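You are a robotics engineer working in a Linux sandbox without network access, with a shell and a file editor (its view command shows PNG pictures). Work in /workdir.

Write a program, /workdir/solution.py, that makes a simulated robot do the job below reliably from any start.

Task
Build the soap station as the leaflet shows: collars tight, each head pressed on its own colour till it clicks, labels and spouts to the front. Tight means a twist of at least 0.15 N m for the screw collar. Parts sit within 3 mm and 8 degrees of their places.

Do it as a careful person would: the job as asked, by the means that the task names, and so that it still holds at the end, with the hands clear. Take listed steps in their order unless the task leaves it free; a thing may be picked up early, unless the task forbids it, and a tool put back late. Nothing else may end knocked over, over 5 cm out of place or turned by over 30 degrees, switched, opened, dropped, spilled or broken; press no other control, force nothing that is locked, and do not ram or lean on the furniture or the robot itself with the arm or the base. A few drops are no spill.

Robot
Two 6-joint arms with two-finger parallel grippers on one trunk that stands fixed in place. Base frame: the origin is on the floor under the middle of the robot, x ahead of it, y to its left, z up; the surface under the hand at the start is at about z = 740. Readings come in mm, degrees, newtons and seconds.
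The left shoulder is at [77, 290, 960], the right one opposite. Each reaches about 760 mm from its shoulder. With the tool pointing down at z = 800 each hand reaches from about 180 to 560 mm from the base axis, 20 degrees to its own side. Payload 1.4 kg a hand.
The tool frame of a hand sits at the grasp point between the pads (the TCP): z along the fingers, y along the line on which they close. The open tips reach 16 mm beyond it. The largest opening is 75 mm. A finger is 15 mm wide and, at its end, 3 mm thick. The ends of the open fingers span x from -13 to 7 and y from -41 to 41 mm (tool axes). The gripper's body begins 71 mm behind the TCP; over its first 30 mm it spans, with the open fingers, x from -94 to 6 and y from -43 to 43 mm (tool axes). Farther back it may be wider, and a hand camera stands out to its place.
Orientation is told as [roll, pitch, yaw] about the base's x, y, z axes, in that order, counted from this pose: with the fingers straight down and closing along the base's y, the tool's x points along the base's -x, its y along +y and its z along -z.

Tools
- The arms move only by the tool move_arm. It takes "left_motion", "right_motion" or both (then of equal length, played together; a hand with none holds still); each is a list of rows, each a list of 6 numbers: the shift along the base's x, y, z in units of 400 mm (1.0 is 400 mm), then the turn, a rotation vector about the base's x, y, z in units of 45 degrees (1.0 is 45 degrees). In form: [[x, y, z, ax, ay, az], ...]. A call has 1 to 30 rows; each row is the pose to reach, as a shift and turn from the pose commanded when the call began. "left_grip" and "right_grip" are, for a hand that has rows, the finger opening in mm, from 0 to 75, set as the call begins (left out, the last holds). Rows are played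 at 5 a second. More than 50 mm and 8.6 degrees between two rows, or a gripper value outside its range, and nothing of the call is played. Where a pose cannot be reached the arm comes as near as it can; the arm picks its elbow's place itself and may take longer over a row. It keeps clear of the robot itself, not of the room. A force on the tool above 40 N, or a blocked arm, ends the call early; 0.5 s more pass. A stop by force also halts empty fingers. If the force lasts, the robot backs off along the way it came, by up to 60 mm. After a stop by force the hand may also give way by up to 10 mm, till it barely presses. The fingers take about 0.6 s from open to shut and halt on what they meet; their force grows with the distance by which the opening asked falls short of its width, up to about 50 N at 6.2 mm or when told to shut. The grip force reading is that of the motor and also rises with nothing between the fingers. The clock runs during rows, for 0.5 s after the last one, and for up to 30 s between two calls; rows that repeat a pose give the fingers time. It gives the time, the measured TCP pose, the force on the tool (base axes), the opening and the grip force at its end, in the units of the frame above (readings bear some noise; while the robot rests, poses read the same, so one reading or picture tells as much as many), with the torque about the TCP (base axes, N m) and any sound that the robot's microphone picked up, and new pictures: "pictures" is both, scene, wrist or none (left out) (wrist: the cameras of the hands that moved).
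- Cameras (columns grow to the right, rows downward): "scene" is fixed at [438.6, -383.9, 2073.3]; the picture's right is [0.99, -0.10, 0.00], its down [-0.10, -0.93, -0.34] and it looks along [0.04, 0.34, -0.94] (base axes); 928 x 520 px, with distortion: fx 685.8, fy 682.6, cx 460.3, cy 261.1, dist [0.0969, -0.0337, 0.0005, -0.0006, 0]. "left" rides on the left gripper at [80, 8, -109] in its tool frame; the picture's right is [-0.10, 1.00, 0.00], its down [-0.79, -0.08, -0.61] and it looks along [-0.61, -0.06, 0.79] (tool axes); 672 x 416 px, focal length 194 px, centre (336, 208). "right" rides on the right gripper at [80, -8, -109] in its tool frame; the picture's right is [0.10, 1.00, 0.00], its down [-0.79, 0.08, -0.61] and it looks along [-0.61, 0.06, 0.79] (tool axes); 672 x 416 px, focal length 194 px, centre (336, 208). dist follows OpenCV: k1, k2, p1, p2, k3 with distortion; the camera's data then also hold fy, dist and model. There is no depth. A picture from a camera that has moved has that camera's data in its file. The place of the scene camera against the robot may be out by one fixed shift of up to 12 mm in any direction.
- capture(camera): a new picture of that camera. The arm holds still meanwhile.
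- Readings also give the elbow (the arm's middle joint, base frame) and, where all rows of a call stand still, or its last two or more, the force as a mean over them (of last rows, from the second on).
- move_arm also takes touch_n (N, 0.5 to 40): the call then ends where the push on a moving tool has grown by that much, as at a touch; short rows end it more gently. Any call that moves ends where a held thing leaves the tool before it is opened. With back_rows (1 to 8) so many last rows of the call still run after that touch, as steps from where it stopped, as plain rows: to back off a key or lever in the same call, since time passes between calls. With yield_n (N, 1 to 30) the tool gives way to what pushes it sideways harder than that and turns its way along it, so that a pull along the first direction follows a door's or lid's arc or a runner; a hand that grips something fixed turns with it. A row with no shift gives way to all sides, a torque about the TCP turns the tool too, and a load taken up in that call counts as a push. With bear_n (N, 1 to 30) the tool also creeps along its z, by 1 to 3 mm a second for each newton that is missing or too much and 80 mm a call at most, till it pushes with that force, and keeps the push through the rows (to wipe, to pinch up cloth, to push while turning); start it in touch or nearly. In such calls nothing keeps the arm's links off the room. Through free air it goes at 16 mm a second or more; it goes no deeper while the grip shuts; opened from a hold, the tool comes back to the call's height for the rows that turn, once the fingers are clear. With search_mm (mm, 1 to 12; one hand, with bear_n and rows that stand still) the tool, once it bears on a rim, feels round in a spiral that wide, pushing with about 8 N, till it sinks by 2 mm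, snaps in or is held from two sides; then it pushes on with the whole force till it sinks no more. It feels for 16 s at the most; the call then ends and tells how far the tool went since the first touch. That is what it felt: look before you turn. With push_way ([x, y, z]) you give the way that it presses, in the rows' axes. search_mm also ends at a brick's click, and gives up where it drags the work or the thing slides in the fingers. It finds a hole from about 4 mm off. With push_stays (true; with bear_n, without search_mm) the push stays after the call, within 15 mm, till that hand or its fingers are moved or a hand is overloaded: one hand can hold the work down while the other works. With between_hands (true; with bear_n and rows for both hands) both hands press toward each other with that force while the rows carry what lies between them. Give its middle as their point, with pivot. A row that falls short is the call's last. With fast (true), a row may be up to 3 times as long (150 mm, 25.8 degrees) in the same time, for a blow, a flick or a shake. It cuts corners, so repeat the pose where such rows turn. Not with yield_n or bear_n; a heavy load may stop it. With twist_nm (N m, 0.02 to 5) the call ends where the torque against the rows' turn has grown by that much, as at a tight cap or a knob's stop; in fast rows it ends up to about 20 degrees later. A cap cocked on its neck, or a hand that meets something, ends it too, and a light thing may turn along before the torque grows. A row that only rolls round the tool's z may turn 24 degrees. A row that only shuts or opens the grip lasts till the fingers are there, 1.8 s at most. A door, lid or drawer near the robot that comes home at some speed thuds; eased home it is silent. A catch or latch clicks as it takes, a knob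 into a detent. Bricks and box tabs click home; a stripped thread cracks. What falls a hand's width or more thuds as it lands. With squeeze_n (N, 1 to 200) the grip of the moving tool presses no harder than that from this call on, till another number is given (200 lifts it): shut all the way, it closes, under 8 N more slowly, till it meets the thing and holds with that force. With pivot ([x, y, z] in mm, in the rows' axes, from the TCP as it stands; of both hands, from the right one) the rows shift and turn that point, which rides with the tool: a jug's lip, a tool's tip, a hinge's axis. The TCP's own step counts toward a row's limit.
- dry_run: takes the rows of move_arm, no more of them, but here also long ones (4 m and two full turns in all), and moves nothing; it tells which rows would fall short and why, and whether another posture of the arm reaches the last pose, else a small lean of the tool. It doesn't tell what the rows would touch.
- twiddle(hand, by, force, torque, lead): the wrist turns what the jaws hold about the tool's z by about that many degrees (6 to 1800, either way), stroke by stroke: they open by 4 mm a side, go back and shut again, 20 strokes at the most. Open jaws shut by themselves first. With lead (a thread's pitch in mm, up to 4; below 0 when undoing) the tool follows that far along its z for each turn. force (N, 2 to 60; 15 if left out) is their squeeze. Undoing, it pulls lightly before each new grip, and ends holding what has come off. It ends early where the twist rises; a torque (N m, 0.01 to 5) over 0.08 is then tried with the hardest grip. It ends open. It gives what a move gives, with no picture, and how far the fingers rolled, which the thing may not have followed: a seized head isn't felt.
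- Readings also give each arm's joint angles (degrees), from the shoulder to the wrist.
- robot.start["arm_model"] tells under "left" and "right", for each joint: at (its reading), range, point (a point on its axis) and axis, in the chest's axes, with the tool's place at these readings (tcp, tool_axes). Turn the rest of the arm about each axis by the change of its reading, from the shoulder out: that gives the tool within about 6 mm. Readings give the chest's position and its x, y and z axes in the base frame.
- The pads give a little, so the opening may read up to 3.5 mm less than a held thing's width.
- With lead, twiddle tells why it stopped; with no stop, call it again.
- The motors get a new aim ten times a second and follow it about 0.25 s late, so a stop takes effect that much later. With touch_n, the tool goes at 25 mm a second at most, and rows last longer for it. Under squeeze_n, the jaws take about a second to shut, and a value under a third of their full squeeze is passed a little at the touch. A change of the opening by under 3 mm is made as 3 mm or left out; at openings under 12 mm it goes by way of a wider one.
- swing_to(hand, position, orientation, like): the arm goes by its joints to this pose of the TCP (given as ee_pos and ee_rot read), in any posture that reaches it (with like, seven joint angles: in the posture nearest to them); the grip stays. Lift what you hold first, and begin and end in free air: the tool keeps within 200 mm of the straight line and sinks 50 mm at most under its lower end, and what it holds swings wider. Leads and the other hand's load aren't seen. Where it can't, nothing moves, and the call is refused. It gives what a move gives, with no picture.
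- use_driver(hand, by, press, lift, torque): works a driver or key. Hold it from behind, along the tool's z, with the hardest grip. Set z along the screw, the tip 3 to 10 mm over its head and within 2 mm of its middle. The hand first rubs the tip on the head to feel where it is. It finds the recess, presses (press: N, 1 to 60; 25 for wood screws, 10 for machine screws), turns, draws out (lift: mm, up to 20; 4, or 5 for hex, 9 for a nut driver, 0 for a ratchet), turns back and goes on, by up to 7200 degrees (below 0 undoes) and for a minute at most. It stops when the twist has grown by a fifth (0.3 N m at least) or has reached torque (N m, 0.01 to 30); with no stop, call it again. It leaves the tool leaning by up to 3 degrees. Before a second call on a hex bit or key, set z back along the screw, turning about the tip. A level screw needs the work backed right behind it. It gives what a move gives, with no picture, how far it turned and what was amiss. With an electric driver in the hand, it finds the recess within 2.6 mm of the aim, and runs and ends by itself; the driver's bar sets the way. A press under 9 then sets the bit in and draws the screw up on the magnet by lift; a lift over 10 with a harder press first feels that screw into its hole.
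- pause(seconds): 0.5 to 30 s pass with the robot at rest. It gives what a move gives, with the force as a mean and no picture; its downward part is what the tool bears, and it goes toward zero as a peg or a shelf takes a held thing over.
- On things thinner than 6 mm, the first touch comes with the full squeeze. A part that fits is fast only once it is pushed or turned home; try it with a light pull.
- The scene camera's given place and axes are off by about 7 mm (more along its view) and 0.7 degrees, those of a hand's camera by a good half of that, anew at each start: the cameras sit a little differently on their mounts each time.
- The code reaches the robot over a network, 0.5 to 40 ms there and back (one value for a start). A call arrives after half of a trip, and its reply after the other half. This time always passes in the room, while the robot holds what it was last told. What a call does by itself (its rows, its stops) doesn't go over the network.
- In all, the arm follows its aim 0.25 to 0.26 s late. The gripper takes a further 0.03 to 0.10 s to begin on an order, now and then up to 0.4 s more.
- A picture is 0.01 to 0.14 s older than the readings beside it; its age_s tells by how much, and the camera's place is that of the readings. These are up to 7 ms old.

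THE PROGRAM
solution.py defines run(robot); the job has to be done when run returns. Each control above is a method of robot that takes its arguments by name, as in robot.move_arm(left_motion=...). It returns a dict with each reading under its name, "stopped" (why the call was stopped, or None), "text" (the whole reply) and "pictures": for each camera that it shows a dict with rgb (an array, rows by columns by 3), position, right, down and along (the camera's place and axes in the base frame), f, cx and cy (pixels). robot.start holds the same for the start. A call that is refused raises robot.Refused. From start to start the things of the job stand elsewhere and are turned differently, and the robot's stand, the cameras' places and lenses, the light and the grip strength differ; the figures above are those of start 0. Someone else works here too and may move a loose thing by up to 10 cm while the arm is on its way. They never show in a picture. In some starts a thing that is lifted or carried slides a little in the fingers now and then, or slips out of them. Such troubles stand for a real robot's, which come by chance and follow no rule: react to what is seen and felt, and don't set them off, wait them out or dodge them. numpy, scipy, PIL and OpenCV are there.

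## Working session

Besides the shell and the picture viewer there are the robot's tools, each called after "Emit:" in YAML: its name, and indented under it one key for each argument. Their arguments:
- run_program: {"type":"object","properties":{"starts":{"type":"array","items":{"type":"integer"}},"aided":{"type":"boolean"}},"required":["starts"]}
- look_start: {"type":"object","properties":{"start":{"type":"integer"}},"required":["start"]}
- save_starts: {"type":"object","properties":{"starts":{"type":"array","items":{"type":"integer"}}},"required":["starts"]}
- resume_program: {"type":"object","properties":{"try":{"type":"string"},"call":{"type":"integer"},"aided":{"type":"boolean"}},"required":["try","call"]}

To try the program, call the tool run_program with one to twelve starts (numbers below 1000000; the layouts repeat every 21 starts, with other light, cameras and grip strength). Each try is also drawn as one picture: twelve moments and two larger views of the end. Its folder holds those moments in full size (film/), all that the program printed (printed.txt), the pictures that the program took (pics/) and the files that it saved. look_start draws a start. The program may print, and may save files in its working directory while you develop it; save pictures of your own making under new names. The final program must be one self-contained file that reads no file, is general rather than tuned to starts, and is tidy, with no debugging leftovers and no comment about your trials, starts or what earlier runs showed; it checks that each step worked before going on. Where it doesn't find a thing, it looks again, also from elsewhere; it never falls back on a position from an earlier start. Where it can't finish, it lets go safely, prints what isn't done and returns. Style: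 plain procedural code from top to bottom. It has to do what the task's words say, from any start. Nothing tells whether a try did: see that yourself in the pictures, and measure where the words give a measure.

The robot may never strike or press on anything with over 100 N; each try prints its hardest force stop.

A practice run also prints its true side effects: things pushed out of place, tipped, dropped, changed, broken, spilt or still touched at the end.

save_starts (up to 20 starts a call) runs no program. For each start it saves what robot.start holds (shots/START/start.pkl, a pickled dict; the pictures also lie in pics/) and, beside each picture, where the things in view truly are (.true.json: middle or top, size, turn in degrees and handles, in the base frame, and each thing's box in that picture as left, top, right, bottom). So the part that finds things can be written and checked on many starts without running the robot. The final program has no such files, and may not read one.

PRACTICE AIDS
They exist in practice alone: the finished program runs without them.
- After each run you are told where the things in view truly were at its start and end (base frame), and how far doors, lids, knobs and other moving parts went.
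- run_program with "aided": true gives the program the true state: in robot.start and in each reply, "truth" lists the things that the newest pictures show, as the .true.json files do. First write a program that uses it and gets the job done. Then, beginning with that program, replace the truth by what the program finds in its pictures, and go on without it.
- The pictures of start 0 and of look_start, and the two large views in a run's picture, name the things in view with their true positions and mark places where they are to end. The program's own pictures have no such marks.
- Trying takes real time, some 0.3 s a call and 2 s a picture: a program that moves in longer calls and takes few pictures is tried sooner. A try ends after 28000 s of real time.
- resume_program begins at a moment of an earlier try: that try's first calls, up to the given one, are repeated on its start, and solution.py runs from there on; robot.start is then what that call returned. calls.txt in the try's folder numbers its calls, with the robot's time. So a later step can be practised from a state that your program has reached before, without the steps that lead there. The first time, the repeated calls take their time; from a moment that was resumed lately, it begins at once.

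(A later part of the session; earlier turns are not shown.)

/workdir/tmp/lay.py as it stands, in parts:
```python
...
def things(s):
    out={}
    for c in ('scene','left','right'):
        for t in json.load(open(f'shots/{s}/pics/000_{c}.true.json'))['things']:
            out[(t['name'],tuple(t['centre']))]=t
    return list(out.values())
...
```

View /workdir/tmp/lay.png

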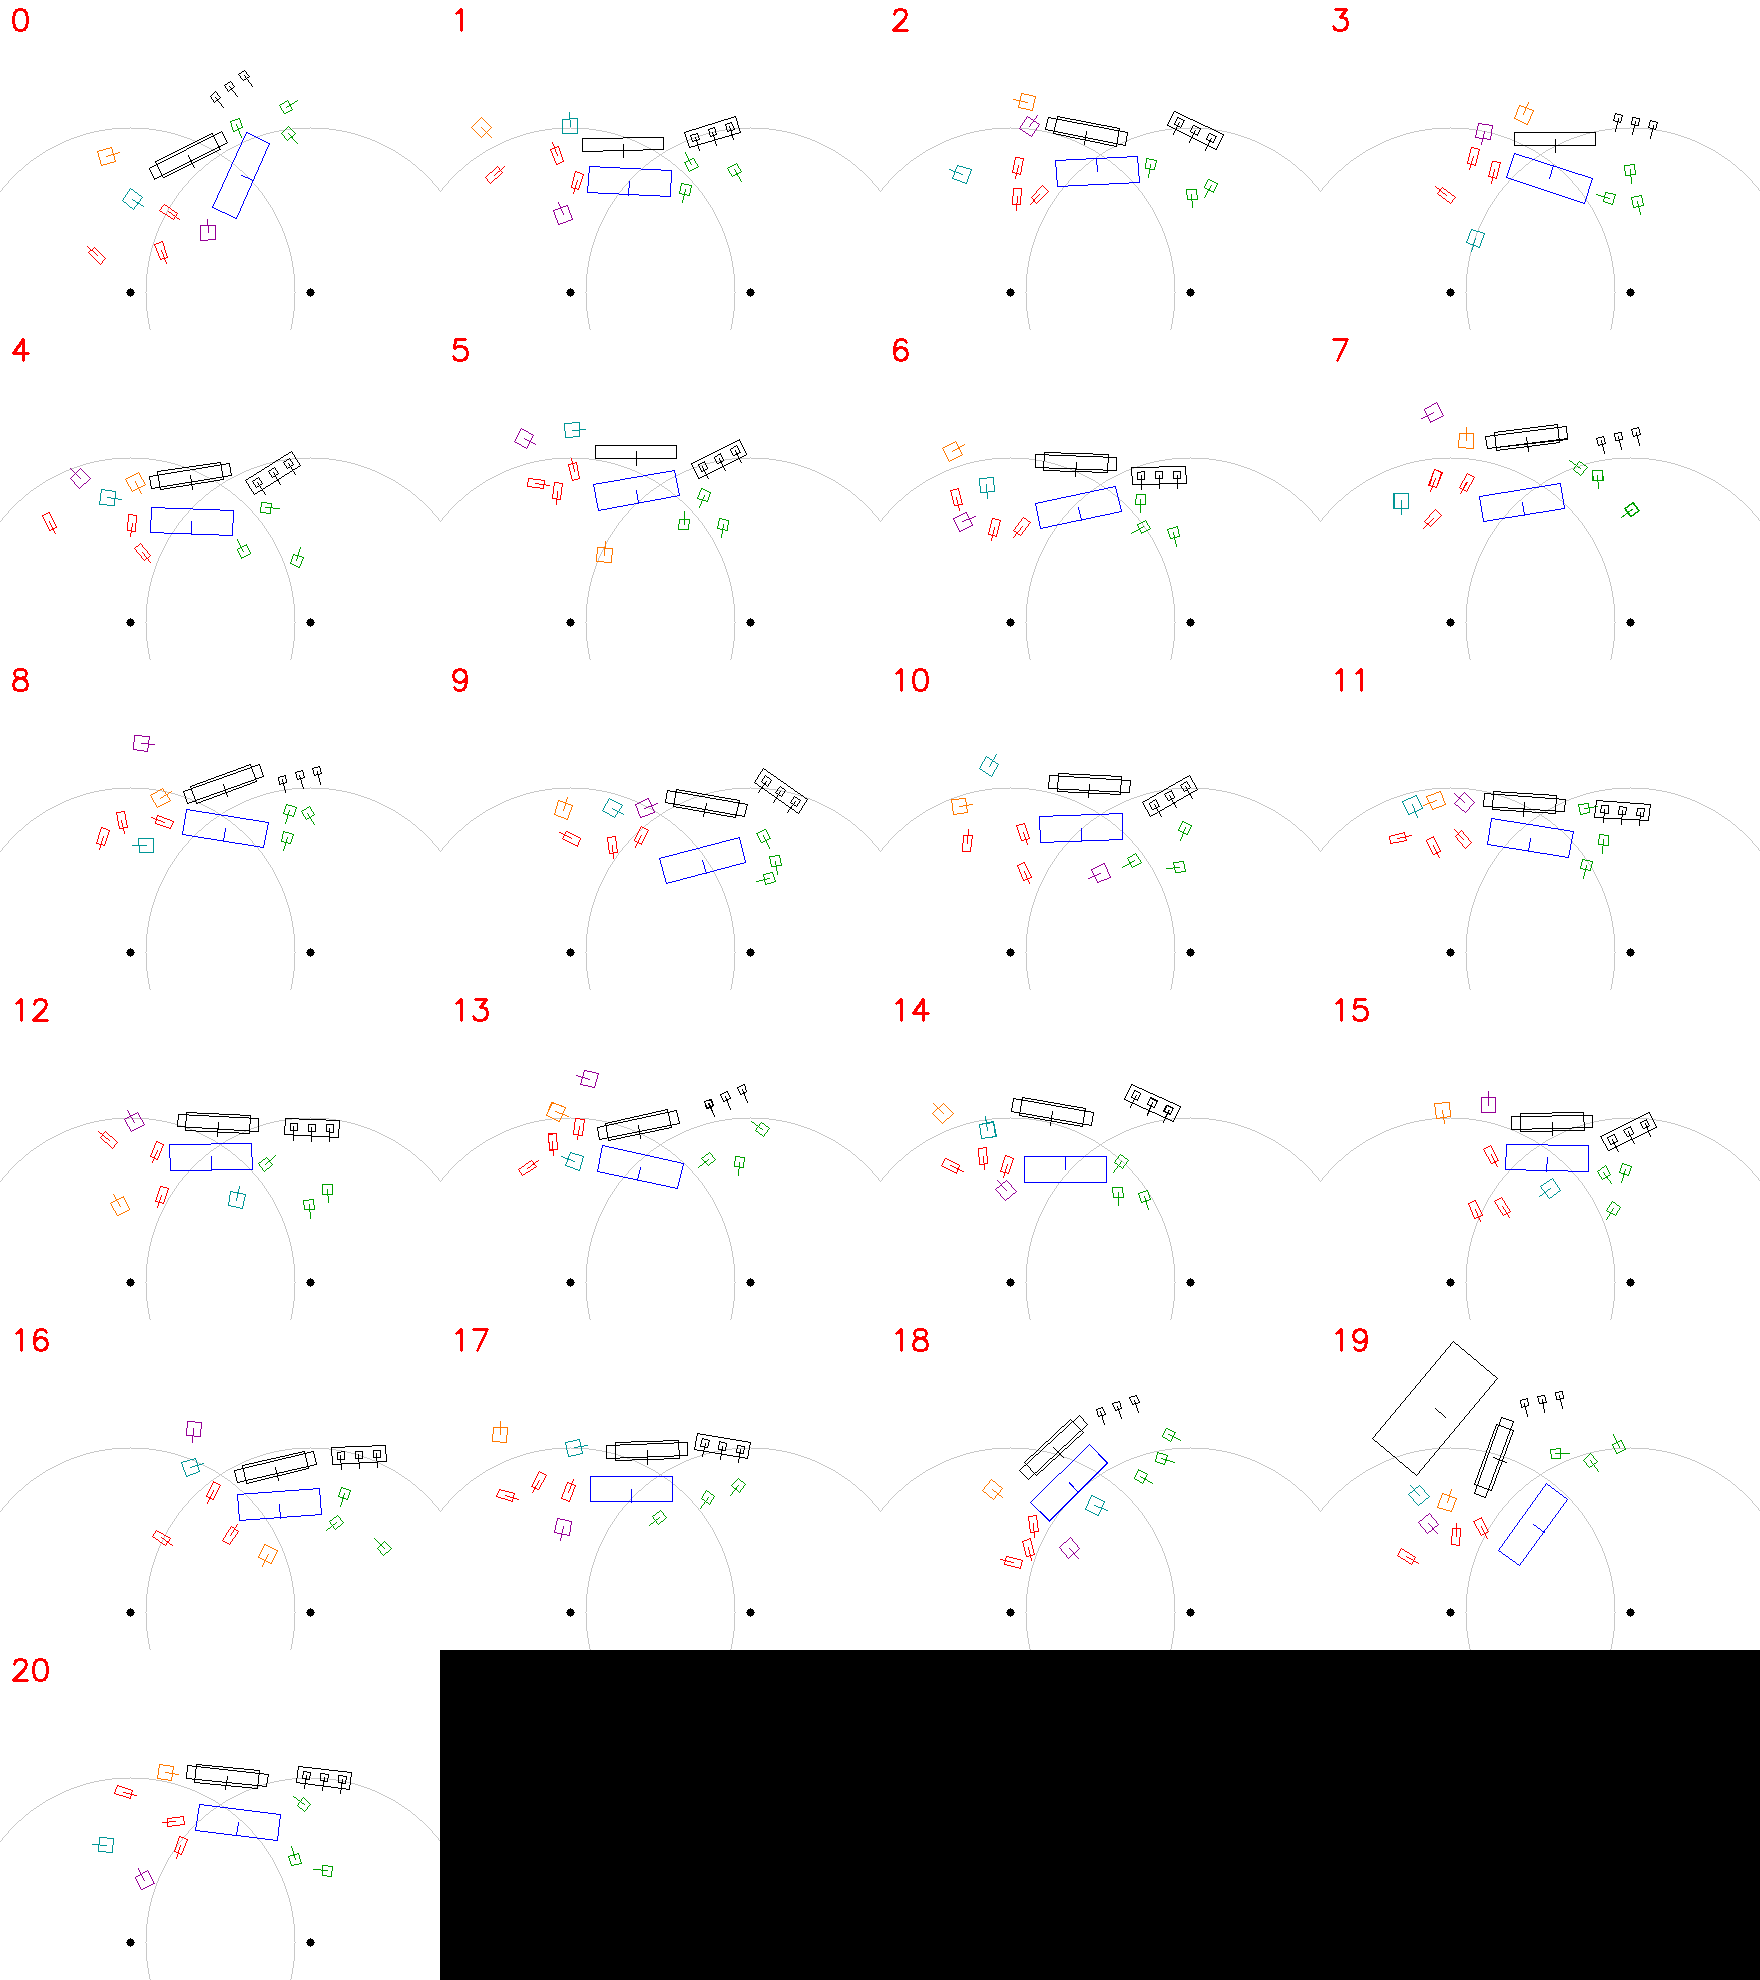

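View /workdir/tmp/a.png

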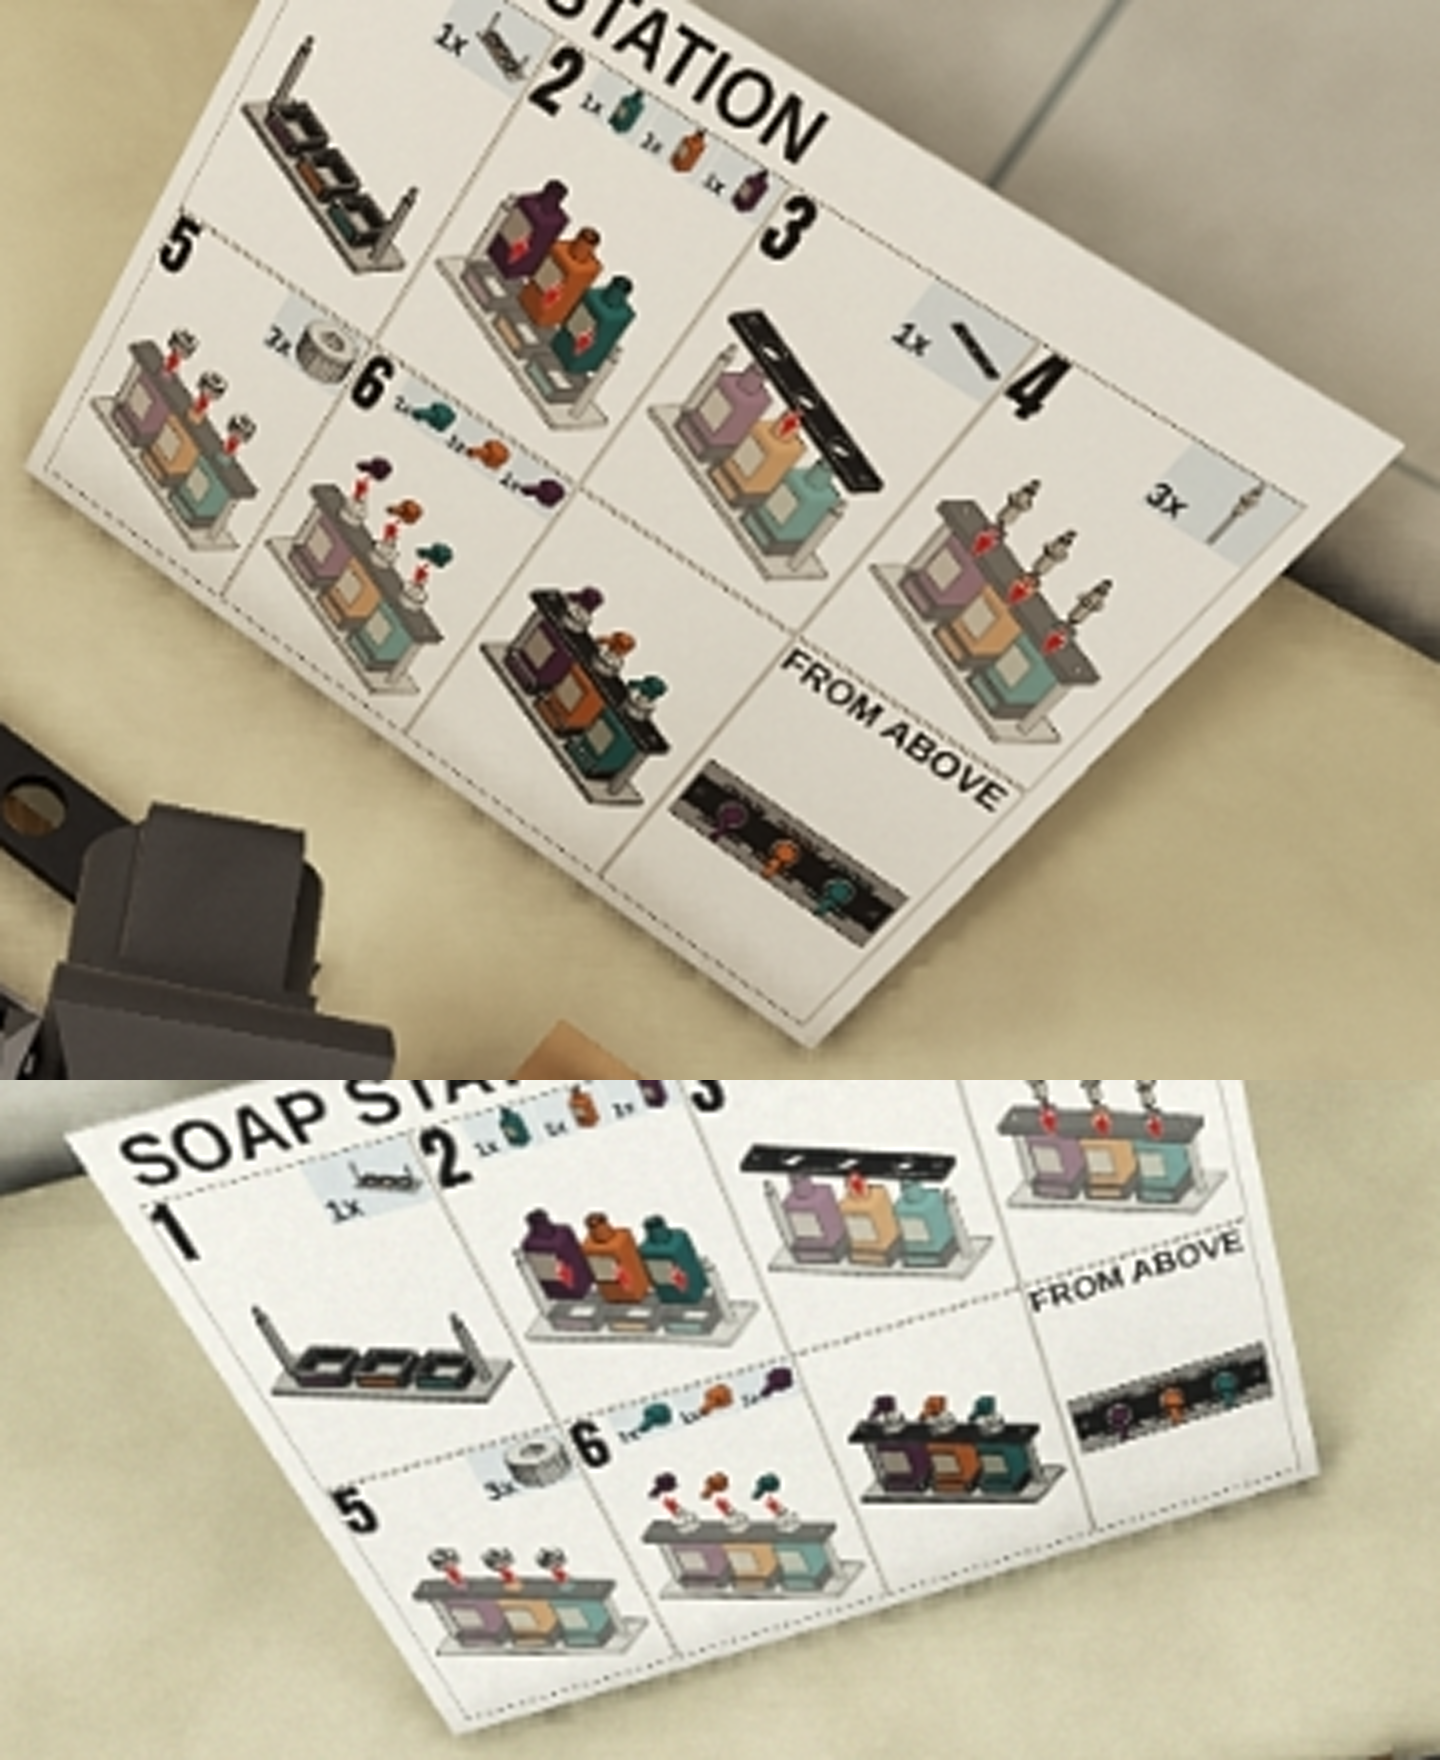

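```bash
cd /workdir
python3 - <<'E'
import pickle,numpy as np
np.set_printoptions(precision=3,suppress=True,linewidth=150)
from scipy.spatial.transform import Rotation as Ro
for s in (0,1,2,5,21):
  d=pickle.load(open(f'shots/{s}/start.pkl','rb'))
  print(s,d['chest position'])
  for h in ('left','right'):
    m=d['arm_model'][h]
    P=np.array(m['point']);A=np.array(m['axis']);at=np.array(m['at'])
    # go to zero config
    tcp=np.array(m['tcp']);T=np.array(m['tool_axes']).T
    P=P.copy();A=A.copy()
    z=np.array([0,0,0,90,0,90,0])
    for j in range(7):
        if not A[j].any(): continue
        R=Ro.from_rotvec(A[j]/np.linalg.norm(A[j])*np.radians(z[j]-at[j])).as_matrix()
        for k in range(j+1,7):
            P[k]=P[j]+R@(P[k]-P[j]);A[k]=R@A[k]
        tcp=P[j]+R@(tcp-P[j]);T=R@T
    if s==0: print(h);print(np.hstack([P,A]));print(T)
    print(tcp, m['range'] if s==0 else '')
    p=d['pictures'][h]
    Rt=Ro.from_euler('xyz',d[h+'_ee_rot'],degrees=True).as_matrix()@np.diag([-1,1,-1])
    print('  cam',Rt.T@(p['position']-d[h+'_ee_pos']),Rt.T@p['right'],Rt.T@p['along'],p['f'],p['cx'],p['cy'],p.get('dist'))
E
python3 - <<'E'
import pickle,numpy as np
for s in range(40):
  d=pickle.load(open(f'/workdir/shots/{s}/start.pkl','rb'))
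  p=d['pictures']
  print(s,d['left_ee_pos'],d['right_ee_pos'],p['left']['f'],p['right']['f'],p['left']['rgb'].shape[:2],p['scene']['position'],p['scene']['f'],p['scene']['rgb'].shape[:2])
E
```

```text
0 [-0.0, 0.1, 960.1]
left
[[ 60.    300.    -40.9     0.      0.     -1.   ]
 [ 79.97  299.976   0.      0.      1.      0.   ]
 [ 79.97  299.976   0.      0.      0.      0.   ]
 [ 80.008 300.014 263.958   0.      1.     -0.   ]
 [325.026 299.968 324.041   0.      1.     -0.   ]
 [399.053 300.034 363.521  -0.      0.      1.   ]
 [434.326 299.99  324.063  -1.     -0.     -0.   ]]
[[ 0. -0.  1.]
 [-0.  1.  0.]
 [-1. -0.  0.]]
[565.32  299.978 280.038] [[-148.0, 173.0], [-88.0, 118.0], [0.0, 0.0], [2.0, 175.0], [-88.0, 88.0], [2.0, 178.0], [-118.0, 118.0]]
  cam [  79.128    6.62  -108.298] [-0.097  0.995  0.   ] [-0.608 -0.059  0.791] 194.2 336.0 208.0 None
right
[[  60.    -300.     -40.9      0.       0.       1.   ]
 [  80.026 -299.994   -0.       0.       1.       0.   ]
 [  80.026 -299.994   -0.       0.       0.       0.   ]
 [  79.997 -300.022  264.015    0.       1.      -0.   ]
 [ 325.021 -299.941  323.923    0.       1.      -0.   ]
 [ 398.964 -300.016  363.47    -0.       0.      -1.   ]
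 [ 434.324 -300.024  323.947    1.      -0.      -0.   ]]
[[-0.  0.  1.]
 [ 0.  1. -0.]
 [-1.  0. -0.]]
[ 565.252 -299.99   279.919] [[-148.0, 173.0], [-88.0, 118.0], [0.0, 0.0], [2.0, 175.0], [-88.0, 88.0], [2.0, 178.0], [-118.0, 118.0]]
  cam [  80.026   -7.513 -108.61 ] [0.097 0.995 0.   ] [-0.609  0.059  0.791] 194.2 336.0 208.0 None
1 [0.1, 0.1, 960.0]
[565.288 299.983 279.936] 
  cam [  78.85     8.178 -108.121] [-0.096  0.995  0.001] [-0.609 -0.06   0.791] 194.2 336.0 208.0 None
[ 565.267 -300.011  280.054] 
  cam [  80.564   -8.164 -109.02 ] [0.099 0.995 0.001] [-0.609  0.06   0.791] 194.2 336.0 208.0 None
2 [-0.1, 0.1, 960.2]
[565.3   299.909 279.96 ] 
  cam [  79.539    9.355 -108.653] [-0.095  0.995 -0.003] [-0.61  -0.056  0.791] 194.2 336.0 208.0 None
[ 565.33  -300.017  280.026] 
  cam [  82.663   -8.458 -107.417] [ 0.099  0.995 -0.001] [-0.609  0.061  0.791] 194.2 336.0 208.0 None
5 [0.1, -0.0, 959.9]
[565.307 300.003 280.013] 
  cam [  79.971    9.134 -108.139] [-0.098  0.995 -0.002] [-0.61  -0.058  0.791] 194.2 336.0 208.0 None
[ 565.297 -300.077  280.029] 
  cam [  80.163   -7.816 -109.376] [ 0.098  0.995 -0.001] [-0.61  0.06  0.79] 194.2 336.0 208.0 None
21 [0.1, -0.2, 960.1]
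[565.312 300.017 279.936] 
  cam [  80.668    8.965 -108.667] [-0.097  0.995  0.001] [-0.608 -0.06   0.792] 194.2 336.0 208.0 None
[ 565.33  -300.02   279.967] 
  cam [  80.141   -8.057 -109.199] [0.098 0.995 0.001] [-0.608  0.059  0.792] 194.2 336.0 208.0 None
0 [303.8, 137.4, 968.3] [318.0, -103.1, 968.7] 194.2 194.2 (416, 672) [ 438.6 -383.9 2073.3] 685.8 (520, 928)
1 [237.7, 489.7, 969.4] [280.6, -432.2, 967.1] 194.2 194.2 (416, 672) [ 120.4  225.2 1851. ] 633.7 (520, 928)
2 [258.2, 463.6, 966.4] [261.5, -457.5, 998.3] 194.2 194.2 (416, 672) [ 409.8 -654.7 1605.3] 461.5 (520, 928)
3 [277.1, 440.0, 966.7] [242.7, -485.1, 968.4] 194.2 194.2 (416, 672) [  85.9  -25.9 1796.9] 542.8 (520, 928)
4 [317.0, 235.4, 967.3] [285.9, -420.2, 963.8] 194.2 194.2 (416, 672) [ 162.6  334.2 1827.5] 601.2 (520, 928)
5 [240.9, 483.8, 966.5] [277.5, -436.4, 968.2] 194.2 194.2 (416, 672) [ 144.1 -531.9 1627.5] 446.1 (520, 928)
6 [289.1, 166.9, 990.1] [281.0, -430.4, 965.3] 194.2 194.2 (416, 672) [ 163.2 1114.1 1671.4] 685.8 (520, 928)
7 [243.4, 482.1, 1018.5] [273.8, -438.6, 965.9] 194.2 194.2 (416, 672) [ 223.3 -203.7 1834.4] 404.2 (520, 928)
8 [316.6, 105.4, 968.0] [258.8, -466.0, 967.2] 194.2 194.2 (416, 672) [ 328.6  285.6 1781.4] 524.9 (520, 928)
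9 [299.4, 398.8, 966.3] [307.6, -248.3, 1010.6] 194.2 194.2 (416, 672) [ 253.  -303.5 1757.7] 581.2 (520, 928)
10 [344.4, 195.9, 967.4] [273.2, -440.9, 994.6] 194.2 194.2 (416, 672) [ 180.1  294.8 2161.7] 685.8 (520, 928)
11 [241.9, 482.8, 1022.4] [275.4, -438.2, 1000.5] 194.2 194.2 (416, 672) [ 281.2   58.2 1842.9] 601.7 (520, 928)
12 [282.4, 427.2, 966.0] [287.2, -171.1, 1003.4] 194.2 194.2 (416, 672) [ 144.9 -203.3 1727.2] 628.3 (520, 928)
13 [252.9, 476.2, 967.3] [270.4, -451.3, 966.6] 194.2 194.2 (416, 672) [ 264.8  318.6 2183.6] 685.8 (520, 928)
14 [221.9, 504.0, 967.3] [269.6, -50.4, 968.5] 194.2 194.2 (416, 672) [ 407.6  486.5 1724.9] 453.1 (520, 928)
15 [270.9, 43.2, 967.6] [349.6, -187.1, 967.4] 194.2 194.2 (416, 672) [ 245.3  580.8 1540.1] 558.1 (520, 928)
16 [312.9, 355.1, 966.2] [323.9, -360.7, 1009.3] 194.2 194.2 (416, 672) [ 177.8  145.9 1811.6] 446.2 (520, 928)
17 [325.7, 226.8, 1006.4] [278.3, -436.9, 1002.7] 194.2 194.2 (416, 672) [ 328.8  153.1 1888.5] 612.9 (520, 928)
18 [303.3, 137.8, 967.7] [314.5, -115.9, 967.7] 194.2 194.2 (416, 672) [ 587.4 -257.9 1690.4] 546.3 (520, 928)
19 [349.8, 186.3, 968.2] [266.7, -61.8, 968.2] 194.2 194.2 (416, 672) [ 488.9 -214.4 1772. ] 471.1 (520, 928)
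20 [323.3, 89.6, 967.6] [327.7, -219.6, 967.5] 194.2 194.2 (416, 672) [ 284.1  334.1 1807.6] 384.8 (520, 928)
21 [299.6, 149.4, 968.0] [300.7, -145.3, 968.3] 194.2 194.2 (416, 672) [ 282.   109.6 1803.9] 491.1 (520, 928)
22 [237.4, 489.8, 968.9] [280.0, -431.7, 966.8] 194.2 194.2 (416, 672) [ 175.3   63.4 1879.3] 653.0 (520, 928)
23 [348.8, 187.8, 968.3] [264.1, -461.6, 1022.9] 194.2 194.2 (416, 672) [ 297.5 -158.3 1855.5] 572.6 (520, 928)
24 [277.2, 439.0, 1020.8] [242.7, -482.5, 1024.5] 194.2 194.2 (416, 672) [ 264.5   13.1 1842.3] 446.2 (520, 928)
25 [338.4, 203.7, 967.8] [286.1, -420.5, 1004.8] 194.2 194.2 (416, 672) [ 193.9  360.  1828.2] 561.3 (520, 928)
26 [241.1, 484.6, 1022.5] [280.4, -439.6, 968.1] 194.2 194.2 (416, 672) [ 143.9  -21.5 1828.7] 593.6 (520, 928)
27 [324.2, 226.1, 1011.4] [280.9, -430.7, 965.3] 194.2 194.2 (416, 672) [  54.3  -22.6 2198.7] 685.8 (520, 928)
28 [333.0, 211.3, 968.5] [275.6, -441.1, 967.0] 194.2 194.2 (416, 672) [ 291.4  294.3 1843.3] 427.9 (520, 928)
29 [321.1, 95.6, 967.6] [256.8, -462.9, 1005.5] 194.2 194.2 (416, 672) [ 141.2  312.9 2110.9] 685.8 (520, 928)
30 [297.8, 397.9, 966.5] [304.5, -251.4, 990.3] 194.2 194.2 (416, 672) [ 274.7  117.8 1790.5] 513.3 (520, 928)
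31 [307.8, 129.9, 994.4] [320.4, -99.1, 967.6] 194.2 194.2 (416, 672) [ 232.9  401.2 2087.5] 685.8 (520, 928)
32 [291.6, 164.7, 1025.2] [274.4, -437.2, 989.3] 194.2 194.2 (416, 672) [ 166.1  244.3 1788.6] 560.7 (520, 928)
33 [284.5, 430.1, 966.8] [286.0, -172.9, 998.1] 194.2 194.2 (416, 672) [ 160.8 -221.4 1725.8] 605.8 (520, 928)
34 [305.5, 135.0, 968.4] [269.8, -450.4, 966.4] 194.2 194.2 (416, 672) [ 372.7   29.1 1872.7] 428.3 (520, 928)
35 [319.2, 232.2, 992.9] [273.6, -24.1, 968.3] 194.2 194.2 (416, 672) [ 205.7  308.5 2100.2] 685.8 (520, 928)
36 [267.4, 55.8, 967.9] [349.2, -187.7, 967.4] 194.2 194.2 (416, 672) [ 151.  -208.  2097.7] 685.8 (520, 928)
37 [272.9, 0.6, 968.1] [322.3, -349.3, 967.3] 194.2 194.2 (416, 672) [ 217.5 -323.4 1781.7] 512.5 (520, 928)
38 [240.7, 484.7, 1005.0] [279.7, -438.6, 967.0] 194.2 194.2 (416, 672) [ 283.5  -48.  1874.3] 681.8 (520, 928)
39 [295.8, 154.0, 1011.0] [321.2, -90.2, 968.1] 194.2 194.2 (416, 672) [ 302.6 -109.7 1732. ] 685.8 (520, 928)
```

```bash
cd /workdir; mkdir -p dev; cat > dev/kin.py <<'E'
import numpy as np
from scipy.spatial.transform import Rotation
DOWN=np.diag([-1.,1,-1])
SIDE={'left':1.,'right':-1.}
def rot(axis,deg): return Rotation.from_euler(axis,deg,degrees=True).as_matrix()
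def rotvec(R): return Rotation.from_matrix(R).as_rotvec(degrees=True)
def unrotvec(v): return Rotation.from_rotvec(v,degrees=True).as_matrix()
def pose(R,p):
    T=np.eye(4);T[:3,:3]=R;T[:3,3]=p;return T
def fk(hand,q,frames=False):
    s=SIDE[hand]
    T=pose(rot('z',-s*q[0]),[60,300*s,960]);F=[T]
    T=T@pose(rot('y',q[1]),[20,0,0]);F.append(T)
    T=T@pose(rot('y',q[2]-90),[0,0,264]);F.append(T)
    T=T@pose(rot('y',q[3]),[245,0,60]);F.append(T)
    T=T@pose(rot('z',s*(q[4]-90)),[74,0,0]);F.append(T)
    T=T@pose(rot('x',-s*q[5]),[35.3,0,0]);F.append(T)
    T=T@pose(rot('y',90),[131,0,-44])
    return (T,F) if frames else T
LO=np.array([-148,-88,14,-88,2,-118.]);HI=np.array([173,118,175,88,178,118.])
def ik(hand,T):
    s=SIDE[hand];R=T[:3,:3]
    w=T[:3,3]-R@[44,0,166.3]-[60,300*s,960]
    az=np.degrees(np.arctan2(w[1],w[0]))
    Rl=rot('z',-az)@R
    a=Rl[:,2]
    yaw=np.degrees(np.arcsin(np.clip(a[1],-1,1)));pitch=np.degrees(np.arctan2(-a[2],a[0]))
    r=np.hypot(w[0],w[1])-20-74*np.cos(np.radians(pitch));z=w[2]+74*np.sin(np.radians(pitch))
    d=np.hypot(r,z);L2=np.hypot(245,60)
    slack=264+L2-d
    bend=np.degrees(np.arccos(np.clip((d*d-264**2-L2**2)/(2*264*L2),-1,1)))
    q1=np.degrees(np.arctan2(r,z)-np.arctan2(L2*np.sin(np.radians(bend)),264+L2*np.cos(np.radians(bend))))
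    q2=bend+np.degrees(np.arctan2(60,245))
    q3=pitch-q1-(q2-90)
    M=(rot('y',pitch)@rot('z',yaw)).T@Rl@rot('y',-90)
    roll=np.degrees(np.arctan2(M[2,1],M[1,1]))
    return np.array([-s*az,q1,q2,q3,90+s*yaw,-s*roll]),slack
def joints(r,hand):
    q=r[hand+'_joint angles'];return np.array(q[:2]+q[3:],float)
def tool(r,hand):
    return pose(rot('xyz',r[hand+'_ee_rot'])@DOWN,r[hand+'_ee_pos'])
def cam(p):
    return pose(np.array([p['right'],p['down'],p['along']]).T,p['position'])
def aim(p,yaw,lean=0,side=0):
    "tool at p; yaw about z; lean>0 tips the fingers forward"
    return pose(rot('z',yaw)@rot('y',-lean)@rot('x',side)@DOWN,p)
E
python3 - <<'E'
import sys;sys.path.insert(0,'/workdir/dev')
from kin import *
import pickle
np.set_printoptions(precision=2,suppress=True,linewidth=150)
for s in (0,1,7):
  d=pickle.load(open(f'/workdir/shots/{s}/start.pkl','rb'))
  for h in SIDE:
    q=joints(d,h);T=tool(d,h);F=fk(h,q)
    print(F[:3,3]-T[:3,3],rotvec(F[:3,:3]@T[:3,:3].T),ik(h,T)[0]-q)
for h in SIDE:
  q=np.array([20,30,70,40,60,-50.]);print(ik(h,fk(h,q)))
E
cat > solution.py <<'E'
import os,sys
def run(robot):
    print(os.getcwd(),os.listdir('.'),os.path.exists('/workdir/dev/kin.py'),sys.version, os.cpu_count())
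    import time,numpy as np
    t=time.time();a=np.random.rand(1000,1000);b=a@a;print(time.time()-t)
    print([m for m in dir(robot) if not m.startswith('_')])
    r=robot.move_arm(left_motion=[[0.1,0,0,0,0,0],[0.2,0,0,0,0,0]],pictures='wrist')
    print(r['text']);print(r.keys());print(r['truth'])
    r=robot.move_arm(left_motion=[[0,0,0,0,0,0]]*3)
    print(r['text'])
    r=robot.capture(camera='scene');print(r.keys(),r['text'])
    r=robot.dry_run(left_motion=[[1.0,0,0,0,0,0]]);print(r)
    open('test.txt','w').write('hi')
E
```

```text
[ 0.05  0.22 -0.02] [0.04 0.05 0.1 ] [ 0.04 -0.03  0.03 -0.05 -0.01 -0.06]
[-0.44  0.24 -0.32] [-0.    0.07  0.  ] [-0.05  0.   -0.09  0.03  0.03 -0.05]
[-0.52  0.04 -0.13] [-0.01  0.02  0.1 ] [ 0.08  0.05 -0.09  0.02 -0.01 -0.02]
[ 0.14 -0.03 -0.  ] [ 0.02 -0.05 -0.  ] [0.02 0.   0.   0.03 0.04 0.01]
[-0.12  0.02 -0.15] [-0.02  0.07  0.  ] [ 0.   -0.04 -0.   -0.03 -0.02  0.  ]
[ 0.49 -0.15  0.21] [-0.04 -0.07 -0.  ] [-0.02 -0.03  0.1   0.02 -0.01 -0.02]
(array([ 20.,  30.,  70.,  40.,  60., -50.]), np.float64(60.90032488004118))
(array([ 20.,  30.,  70.,  40.,  60., -50.]), np.float64(60.90032488004118))
```

Emit:
run_program:
  starts: [1]
  aided: true

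```text
start 1: the program ran to its end; ended at 2 s after 4 calls; force stops 0; side effects: none; picture: runs/004_start1/film.png
truly, at the start (base frame, mm): soap station holder middle [428.0, 101.0, 799.0], turned -93.0 degrees; locking bar middle [552.0, 123.0, 757.0], turned -89.0 degrees; soap bottle middle [317.0, 323.0, 799.0], turned 109.0 degrees; pump insert middle [575.0, -117.0, 808.0], turned -73.0 degrees; lotion bottle middle [609.0, 594.0, 799.0], turned -46.0 degrees; pump insert middle [593.0, -175.0, 808.0], turned -73.0 degrees; gel bottle middle [613.0, 300.0, 799.0], turned 91.0 degrees; pump insert middle [611.0, -232.0, 808.0], turned -73.0 degrees; screw collar middle [484.0, -105.0, 749.0], turned 117.0 degrees; pump head middle [431.0, 276.0, 749.0], turned -106.0 degrees; screw collar middle [402.0, -84.0, 749.0], turned -102.0 degrees; pump head middle [515.0, 342.0, 749.0], turned 110.0 degrees; screw collar middle [467.0, -248.0, 749.0], turned -60.0 degrees; pump head middle [450.0, 553.0, 749.0], turned 40.0 degrees; pump holder middle [593.0, -175.0, 790.0], turned -73.0 degrees
truly, at the end (base frame, mm): soap station holder middle [428.0, 101.0, 799.0], turned -93.0 degrees; locking bar middle [552.0, 123.0, 757.0], turned -89.0 degrees; soap bottle middle [317.0, 323.0, 799.0], turned 109.0 degrees; pump insert middle [575.0, -117.0, 808.0], turned -73.0 degrees; lotion bottle middle [609.0, 594.0, 799.0], turned -46.0 degrees; pump insert middle [593.0, -175.0, 808.0], turned -73.0 degrees; gel bottle middle [613.0, 300.0, 799.0], turned 91.0 degrees; pump insert middle [611.0, -232.0, 808.0], turned -73.0 degrees; screw collar middle [484.0, -105.0, 749.0], turned 117.0 degrees; pump head middle [431.0,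 276.0, 749.0], turned -106.0 degrees; screw collar middle [402.0, -84.0, 749.0], turned -102.0 degrees; pump head middle [515.0, 342.0, 749.0], turned 110.0 degrees; screw collar middle [467.0, -248.0, 749.0], turned -60.0 degrees; pump head middle [450.0, 553.0, 749.0], turned 40.0 degrees; pump holder middle [593.0, -175.0, 790.0], turned -73.0 degrees
uld fall short: row 1 (row 1: joint 4 at its end (1 is at the shoulder); short by 299.0 mm and 0.0 degrees; no clear posture reaches the last pose from here)', 'left hand would fall short': 'row 1 (row 1: joint 4 at its end (1 is at the shoulder); short by 299.0 mm and 0.0 degrees; no clear posture reaches the last pose from here)', 'truth': [{'name': 'soap station holder', 'centre': [428.0, 101.0, 799.0], 'size': [274.0, 86.0, 119.0], 'yaw': -93.0, 'tilt': 0, 'foot_top_z': [740.0, 859.0]}, {'name': 'locking bar', 'centre': [552.0, 123.0, 757.0], 'size': [270.0, 42.0, 11.0], 'yaw': -89.0, 'tilt': 0, 'foot_top_z': [752.0, 763.0]}, {'name': 'soap bottle', 'centre': [317.0, 323.0, 799.0], 'size': [48.0, 48.0, 118.0], 'yaw': 109.0, 'tilt': 0, 'foot_top_z': [740.0, 858.0]}, {'name': 'pump insert', 'centre': [575.0, -117.0, 808.0], 'size': [24.0, 24.0, 127.0], 'yaw': -73.0, 'tilt': 0, 'foot_top_z': [745.0, 872.0]}, {'name': 'lotion bottle', 'centre': [609.0, 594.0, 799.0], 'size': [48.0, 48.0, 118.0], 'yaw': -46.0, 'tilt': 0, 'foot_top_z': [740.0, 858.0]}, {'name': 'pump insert', 'centre': [593.0, -175.0, 808.0], 'size': [24.0, 24.0, 127.0], 'yaw': -73.0, 'tilt': 0, 'foot_top_z': [745.0, 872.0]}, {'name': 'gel bottle', 'centre': [613.0, 300.0, 799.0], 'size': [48.0, 48.0, 118.0], 'yaw': 91.0, 'tilt': 0, 'foot_top_z': [740.0, 858.0]}, {'name': 'pump insert', 'centre': [611.0, -232.0, 808.0], 'size': [24.0, 24.0, 127.0], 'yaw':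 -73.0, 'tilt': 0, 'foot_top_z': [745.0, 872.0]}, {'name': 'screw collar', 'centre': [484.0, -105.0, 749.0], 'size': [33.0, 33.0, 18.0], 'yaw': 117.0, 'tilt': 0, 'foot_top_z': [740.0, 758.0]}, {'name': 'pump head', 'centre': [431.0, 276.0, 749.0], 'size': [27.0, 54.0, 18.0], 'yaw': -106.0, 'tilt': 0, 'foot_top_z': [740.0, 758.0]}, {'name': 'screw collar', 'centre': [402.0, -84.0, 749.0], 'size': [33.0, 33.0, 18.0], 'yaw': -102.0, 'tilt': 0, 'foot_top_z': [740.0, 758.0]}, {'name': 'pump head', 'centre': [515.0, 342.0, 749.0], 'size': [27.0, 54.0, 18.0], 'yaw': 110.0, 'tilt': 0, 'foot_top_z': [740.0, 758.0]}, {'name': 'screw collar', 'centre': [467.0, -248.0, 749.0], 'size': [33.0, 33.0, 18.0], 'yaw': -60.0, 'tilt': 0, 'foot_top_z': [740.0, 758.0]}, {'name': 'pump head', 'centre': [450.0, 553.0, 749.0], 'size': [27.0, 54.0, 18.0], 'yaw': 40.0, 'tilt': 0, 'foot_top_z': [740.0, 758.0]}, {'name': 'pump holder', 'centre': [593.0, -175.0, 790.0], 'size': [180.0, 55.0, 100.0], 'yaw': -73.0, 'tilt': 0, 'foot_top_z': [740.0, 840.0]}], 'pictures': {}}
```

```bash
cd /workdir; ls -R runs/004_start1 | head -40; cut -c1-400 runs/004_start1/printed.txt | head -70; cat runs/004_start1/calls.txt | cut -c1-200
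```

```text
runs/004_start1:
calls.txt
film
film.png
pics
printed.txt
solution.py
test.txt

runs/004_start1/film:
00_0s.png
01_0s.png
02_0s.png
03_2s.png
04_2s.png
05_2s.png
06_2s.png
07_2s.png
08_2s.png
09_2s.png
10_2s.png
11_2s.png

runs/004_start1/pics:
000_left.json
000_left.png
000_right.json
000_right.png
000_scene.json
000_scene.png
001_left.json
001_left.png
003_scene.json
003_scene.png
/workdir/runs/004_start1 ['.link', 'solution.py', 'printed.txt', 'pics'] True 3.13.15 (main, Aug  5 2026, 12:25:43) [GCC 15.3.0] 2
0.04345250129699707
['Refused', 'start']
time_s: 1.0
left_ee_pos: [317.3, 489.3, 969.3]
left_ee_rot: [0.3, 0.0, 0.0]
left_contact_force: [-4.7, -2.1, -2.4]
left_torque: [-0.01, 0.0, -0.08]
left_opening: 74.9
left_grasp_force: 0.0
left_joint angles: [-32.0, 18.4, 0.0, 85.6, 75.8, 90.2, -32.0]
left_elbow: [147.0, 355.1, 1211.0]
right_ee_pos: [280.6, -432.3, 967.1]
right_ee_rot: [-0.6, 0.0, -0.3]
right_contact_force: [1.0, -1.3, 0.4]
right_torque: [0.03, 0.01, 0.0]
right_opening: 74.9
right_grasp_force: 0.0
right_joint angles: [-26.3, 5.0, 0.0, 102.3, 72.4, 90.5, -26.0]
right_elbow: [98.9, -319.0, 1223.0]
left joints allow a turn about the tool's z of: [80.0, -160.0]
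chest position: [0.1, 0.1, 960.0]
chest axes: [[1.0, 0.0, 0.0], [0.0, 1.0, 0.0], [0.0, 0.0, 1.0]]
dict_keys(['stopped', 'text', 'time_s', 'left_ee_pos', 'left_ee_rot', 'left_contact_force', 'left_torque', 'left_opening', 'left_grasp_force', 'left_joint angles', 'left_elbow', 'right_ee_pos', 'right_ee_rot', 'right_contact_force', 'right_torque', 'right_opening', 'right_grasp_force', 'right_joint angles', 'right_elbow', "left joints allow a turn about the tool's z of", 'chest position', 'chest a
[{'name': 'soap station holder', 'centre': [428.0, 101.0, 799.0], 'size': [274.0, 86.0, 119.0], 'yaw': -93.0, 'tilt': 0, 'foot_top_z': [740.0, 859.0]}, {'name': 'locking bar', 'centre': [552.0, 123.0, 757.0], 'size': [270.0, 42.0, 11.0], 'yaw': -89.0, 'tilt': 0, 'foot_top_z': [752.0, 763.0]}, {'name': 'soap bottle', 'centre': [317.0, 323.0, 799.0], 'size': [48.0, 48.0, 118.0], 'yaw': 109.0, 'tilt'
time_s: 2.1
left_ee_pos: [317.7, 489.5, 969.4]
left_ee_rot: [0.3, -0.1, 0.0]
left_contact_force: [-3.5, -1.9, -2.8]
left_mean force: [-3.5, -1.86, -1.78]
left_torque: [0.0, -0.02, 0.01]
left_opening: 74.9
left_grasp_force: 0.0
left_joint angles: [-32.0, 18.4, 0.0, 85.6, 75.8, 90.2, -32.0]
left_elbow: [147.0, 355.1, 1211.0]
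right_ee_pos: [280.6, -432.3, 967.1]
right_ee_rot: [-0.6, 0.0, -0.3]
right_contact_force: [0.2, -1.2, -0.7]
right_mean force: [0.35, -0.25, -0.11]
right_torque: [-0.01, -0.02, -0.01]
right_opening: 74.9
right_grasp_force: 0.0
right_joint angles: [-26.3, 5.0, 0.0, 102.3, 72.4, 90.5, -26.0]
right_elbow: [98.9, -319.0, 1223.0]
left joints allow a turn about the tool's z of: [80.0, -160.0]
chest position: [0.1, 0.1, 960.0]
chest axes: [[1.0, 0.0, 0.0], [0.0, 1.0, 0.0], [0.0, 0.0, 1.0]]
dict_keys(['stopped', 'text', 'taken', 'truth', 'pictures']) taken
{'stopped': None, 'text': 'left hand would fall short: row 1 (row 1: joint 4 at its end (1 is at the shoulder); short by 299.0 mm and 0.0 degrees; no clear posture reaches the last pose from here)', 'left hand would fall short': 'row 1 (row 1: joint 4 at its end (1 is at the shoulder); short by 299.0 mm and 0.0 degrees; no clear posture reaches the last pose from here)', 'truth': [{'name': 'soap s
1 1.0 s move_arm
2 2.1 s move_arm
3 2.1 s capture
4 2.1 s dry_run
```

```bash
cd /workdir
cat > dev/log.py <<'E'
import pickle,time,numpy as np,cv2
class Log:
    "dev wrapper: records each call and reply in calls.pkl"
    def __init__(s,robot):
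        s.r=robot;s.start=robot.start;s.Refused=robot.Refused;s.f=open('calls.pkl','wb');s.n=0
        s.dump('start',{},robot.start)
    def dump(s,name,kw,rep):
        rep=dict(rep)
        rep['pictures']={c:{k:v for k,v in p.items() if k!='rgb'} for c,p in rep.get('pictures',{}).items()}
        pickle.dump((s.n,name,kw,rep),s.f);s.f.flush()
    def __getattr__(s,name):
        def f(**kw):
            rep=getattr(s.r,name)(**kw);s.n+=1;s.dump(name,kw,rep);return rep
        return f
def load(run,rgb=True):
    out=[]
    with open(run+'/calls.pkl','rb') as f:
        while True:
            try: c=pickle.load(f)
            except EOFError: break
            if rgb:
                for cam,p in c[3]['pictures'].items():
                    im=cv2.imread(f'{run}/pics/{c[0]:03d}_{cam}.png')
                    if im is not None: p['rgb']=im[:,:,::-1].copy()
            out.append(c)
    return out
E
cat > dev/ex.py <<'E'
from kin import *
np.set_printoptions(precision=1,suppress=True,linewidth=150)
class Arm:
    def __init__(s,robot):
        s.robot=robot;s.r=robot.start;s.cmd={h:tool(s.r,h) for h in SIDE}
    def go(s,h,T,grip=None,hold=1,step=40,**kw):
        C=s.cmd[h];d=T[:3,3]-C[:3,3];v=rotvec(T[:3,:3]@C[:3,:3].T)
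        n=int(max(1,np.ceil(np.linalg.norm(d)/step),np.ceil(np.linalg.norm(v)/7.5)))
        rows=[list(np.r_[d/400,v/45]*k/n) for k in range(1,n+1)]
        rows+=[rows[-1]]*min(hold,30-n)
        if grip is not None: kw[h+'_grip']=grip
        s.r=s.robot.move_arm(**{h+'_motion':rows},**kw)
        s.cmd[h]=T.copy() if not s.r['stopped'] else tool(s.r,h)
        M=tool(s.r,h)
        print(s.robot.n,h,T[:3,3],'err',M[:3,3]-T[:3,3],rotvec(M[:3,:3]@T[:3,:3].T),'F',s.r[h+'_contact_force'],s.r[h+'_opening'],s.r['stopped'] or '')
        return s.r
def look(target,dist,yaw,lean,side=0,off=0):
    "tool pose that has target in front of the camera, off deg from tool z"
    T=aim([0,0,0],yaw,lean,side)
    c=np.array([80,0,-109])+dist*np.array([-np.sin(np.radians(off)),0,np.cos(np.radians(off))])
    T[:3,3]=np.array(target)-T[:3,:3]@c
    return T
def ok(h,T):
    q,sl=ik(h,T);return sl>3 and (q>LO+2).all() and (q<HI-2).all()
E
cat > solution.py <<'E'
import sys;sys.path.insert(0,'/workdir/dev')
from ex import *
from log import Log
def run(robot):
    robot=Log(robot);A=Arm(robot)
    rng=np.random.default_rng(1)
    for h in ('left','right'):
        s=SIDE[h]
        home=aim([250,470*s,980],0)
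        n=0
        while n<22:
            T=look([428+rng.uniform(-30,60),101+rng.uniform(-80,80),760],rng.uniform(230,330),-s*rng.uniform(-40,100),rng.uniform(-15,45),rng.uniform(-20,20),rng.uniform(5,25))
            if not ok(h,T) or T[2,3]<905: continue
            if np.linalg.norm(rotvec(T[:3,:3]@A.cmd[h][:3,:3].T))>100: continue
            A.go(h,T,hold=3,pictures='wrist');n+=1
        A.go(h,aim([330,150*s,980],0))
        A.go(h,home)
    robot.capture(camera='scene')
E
```

```text
(no output)
```

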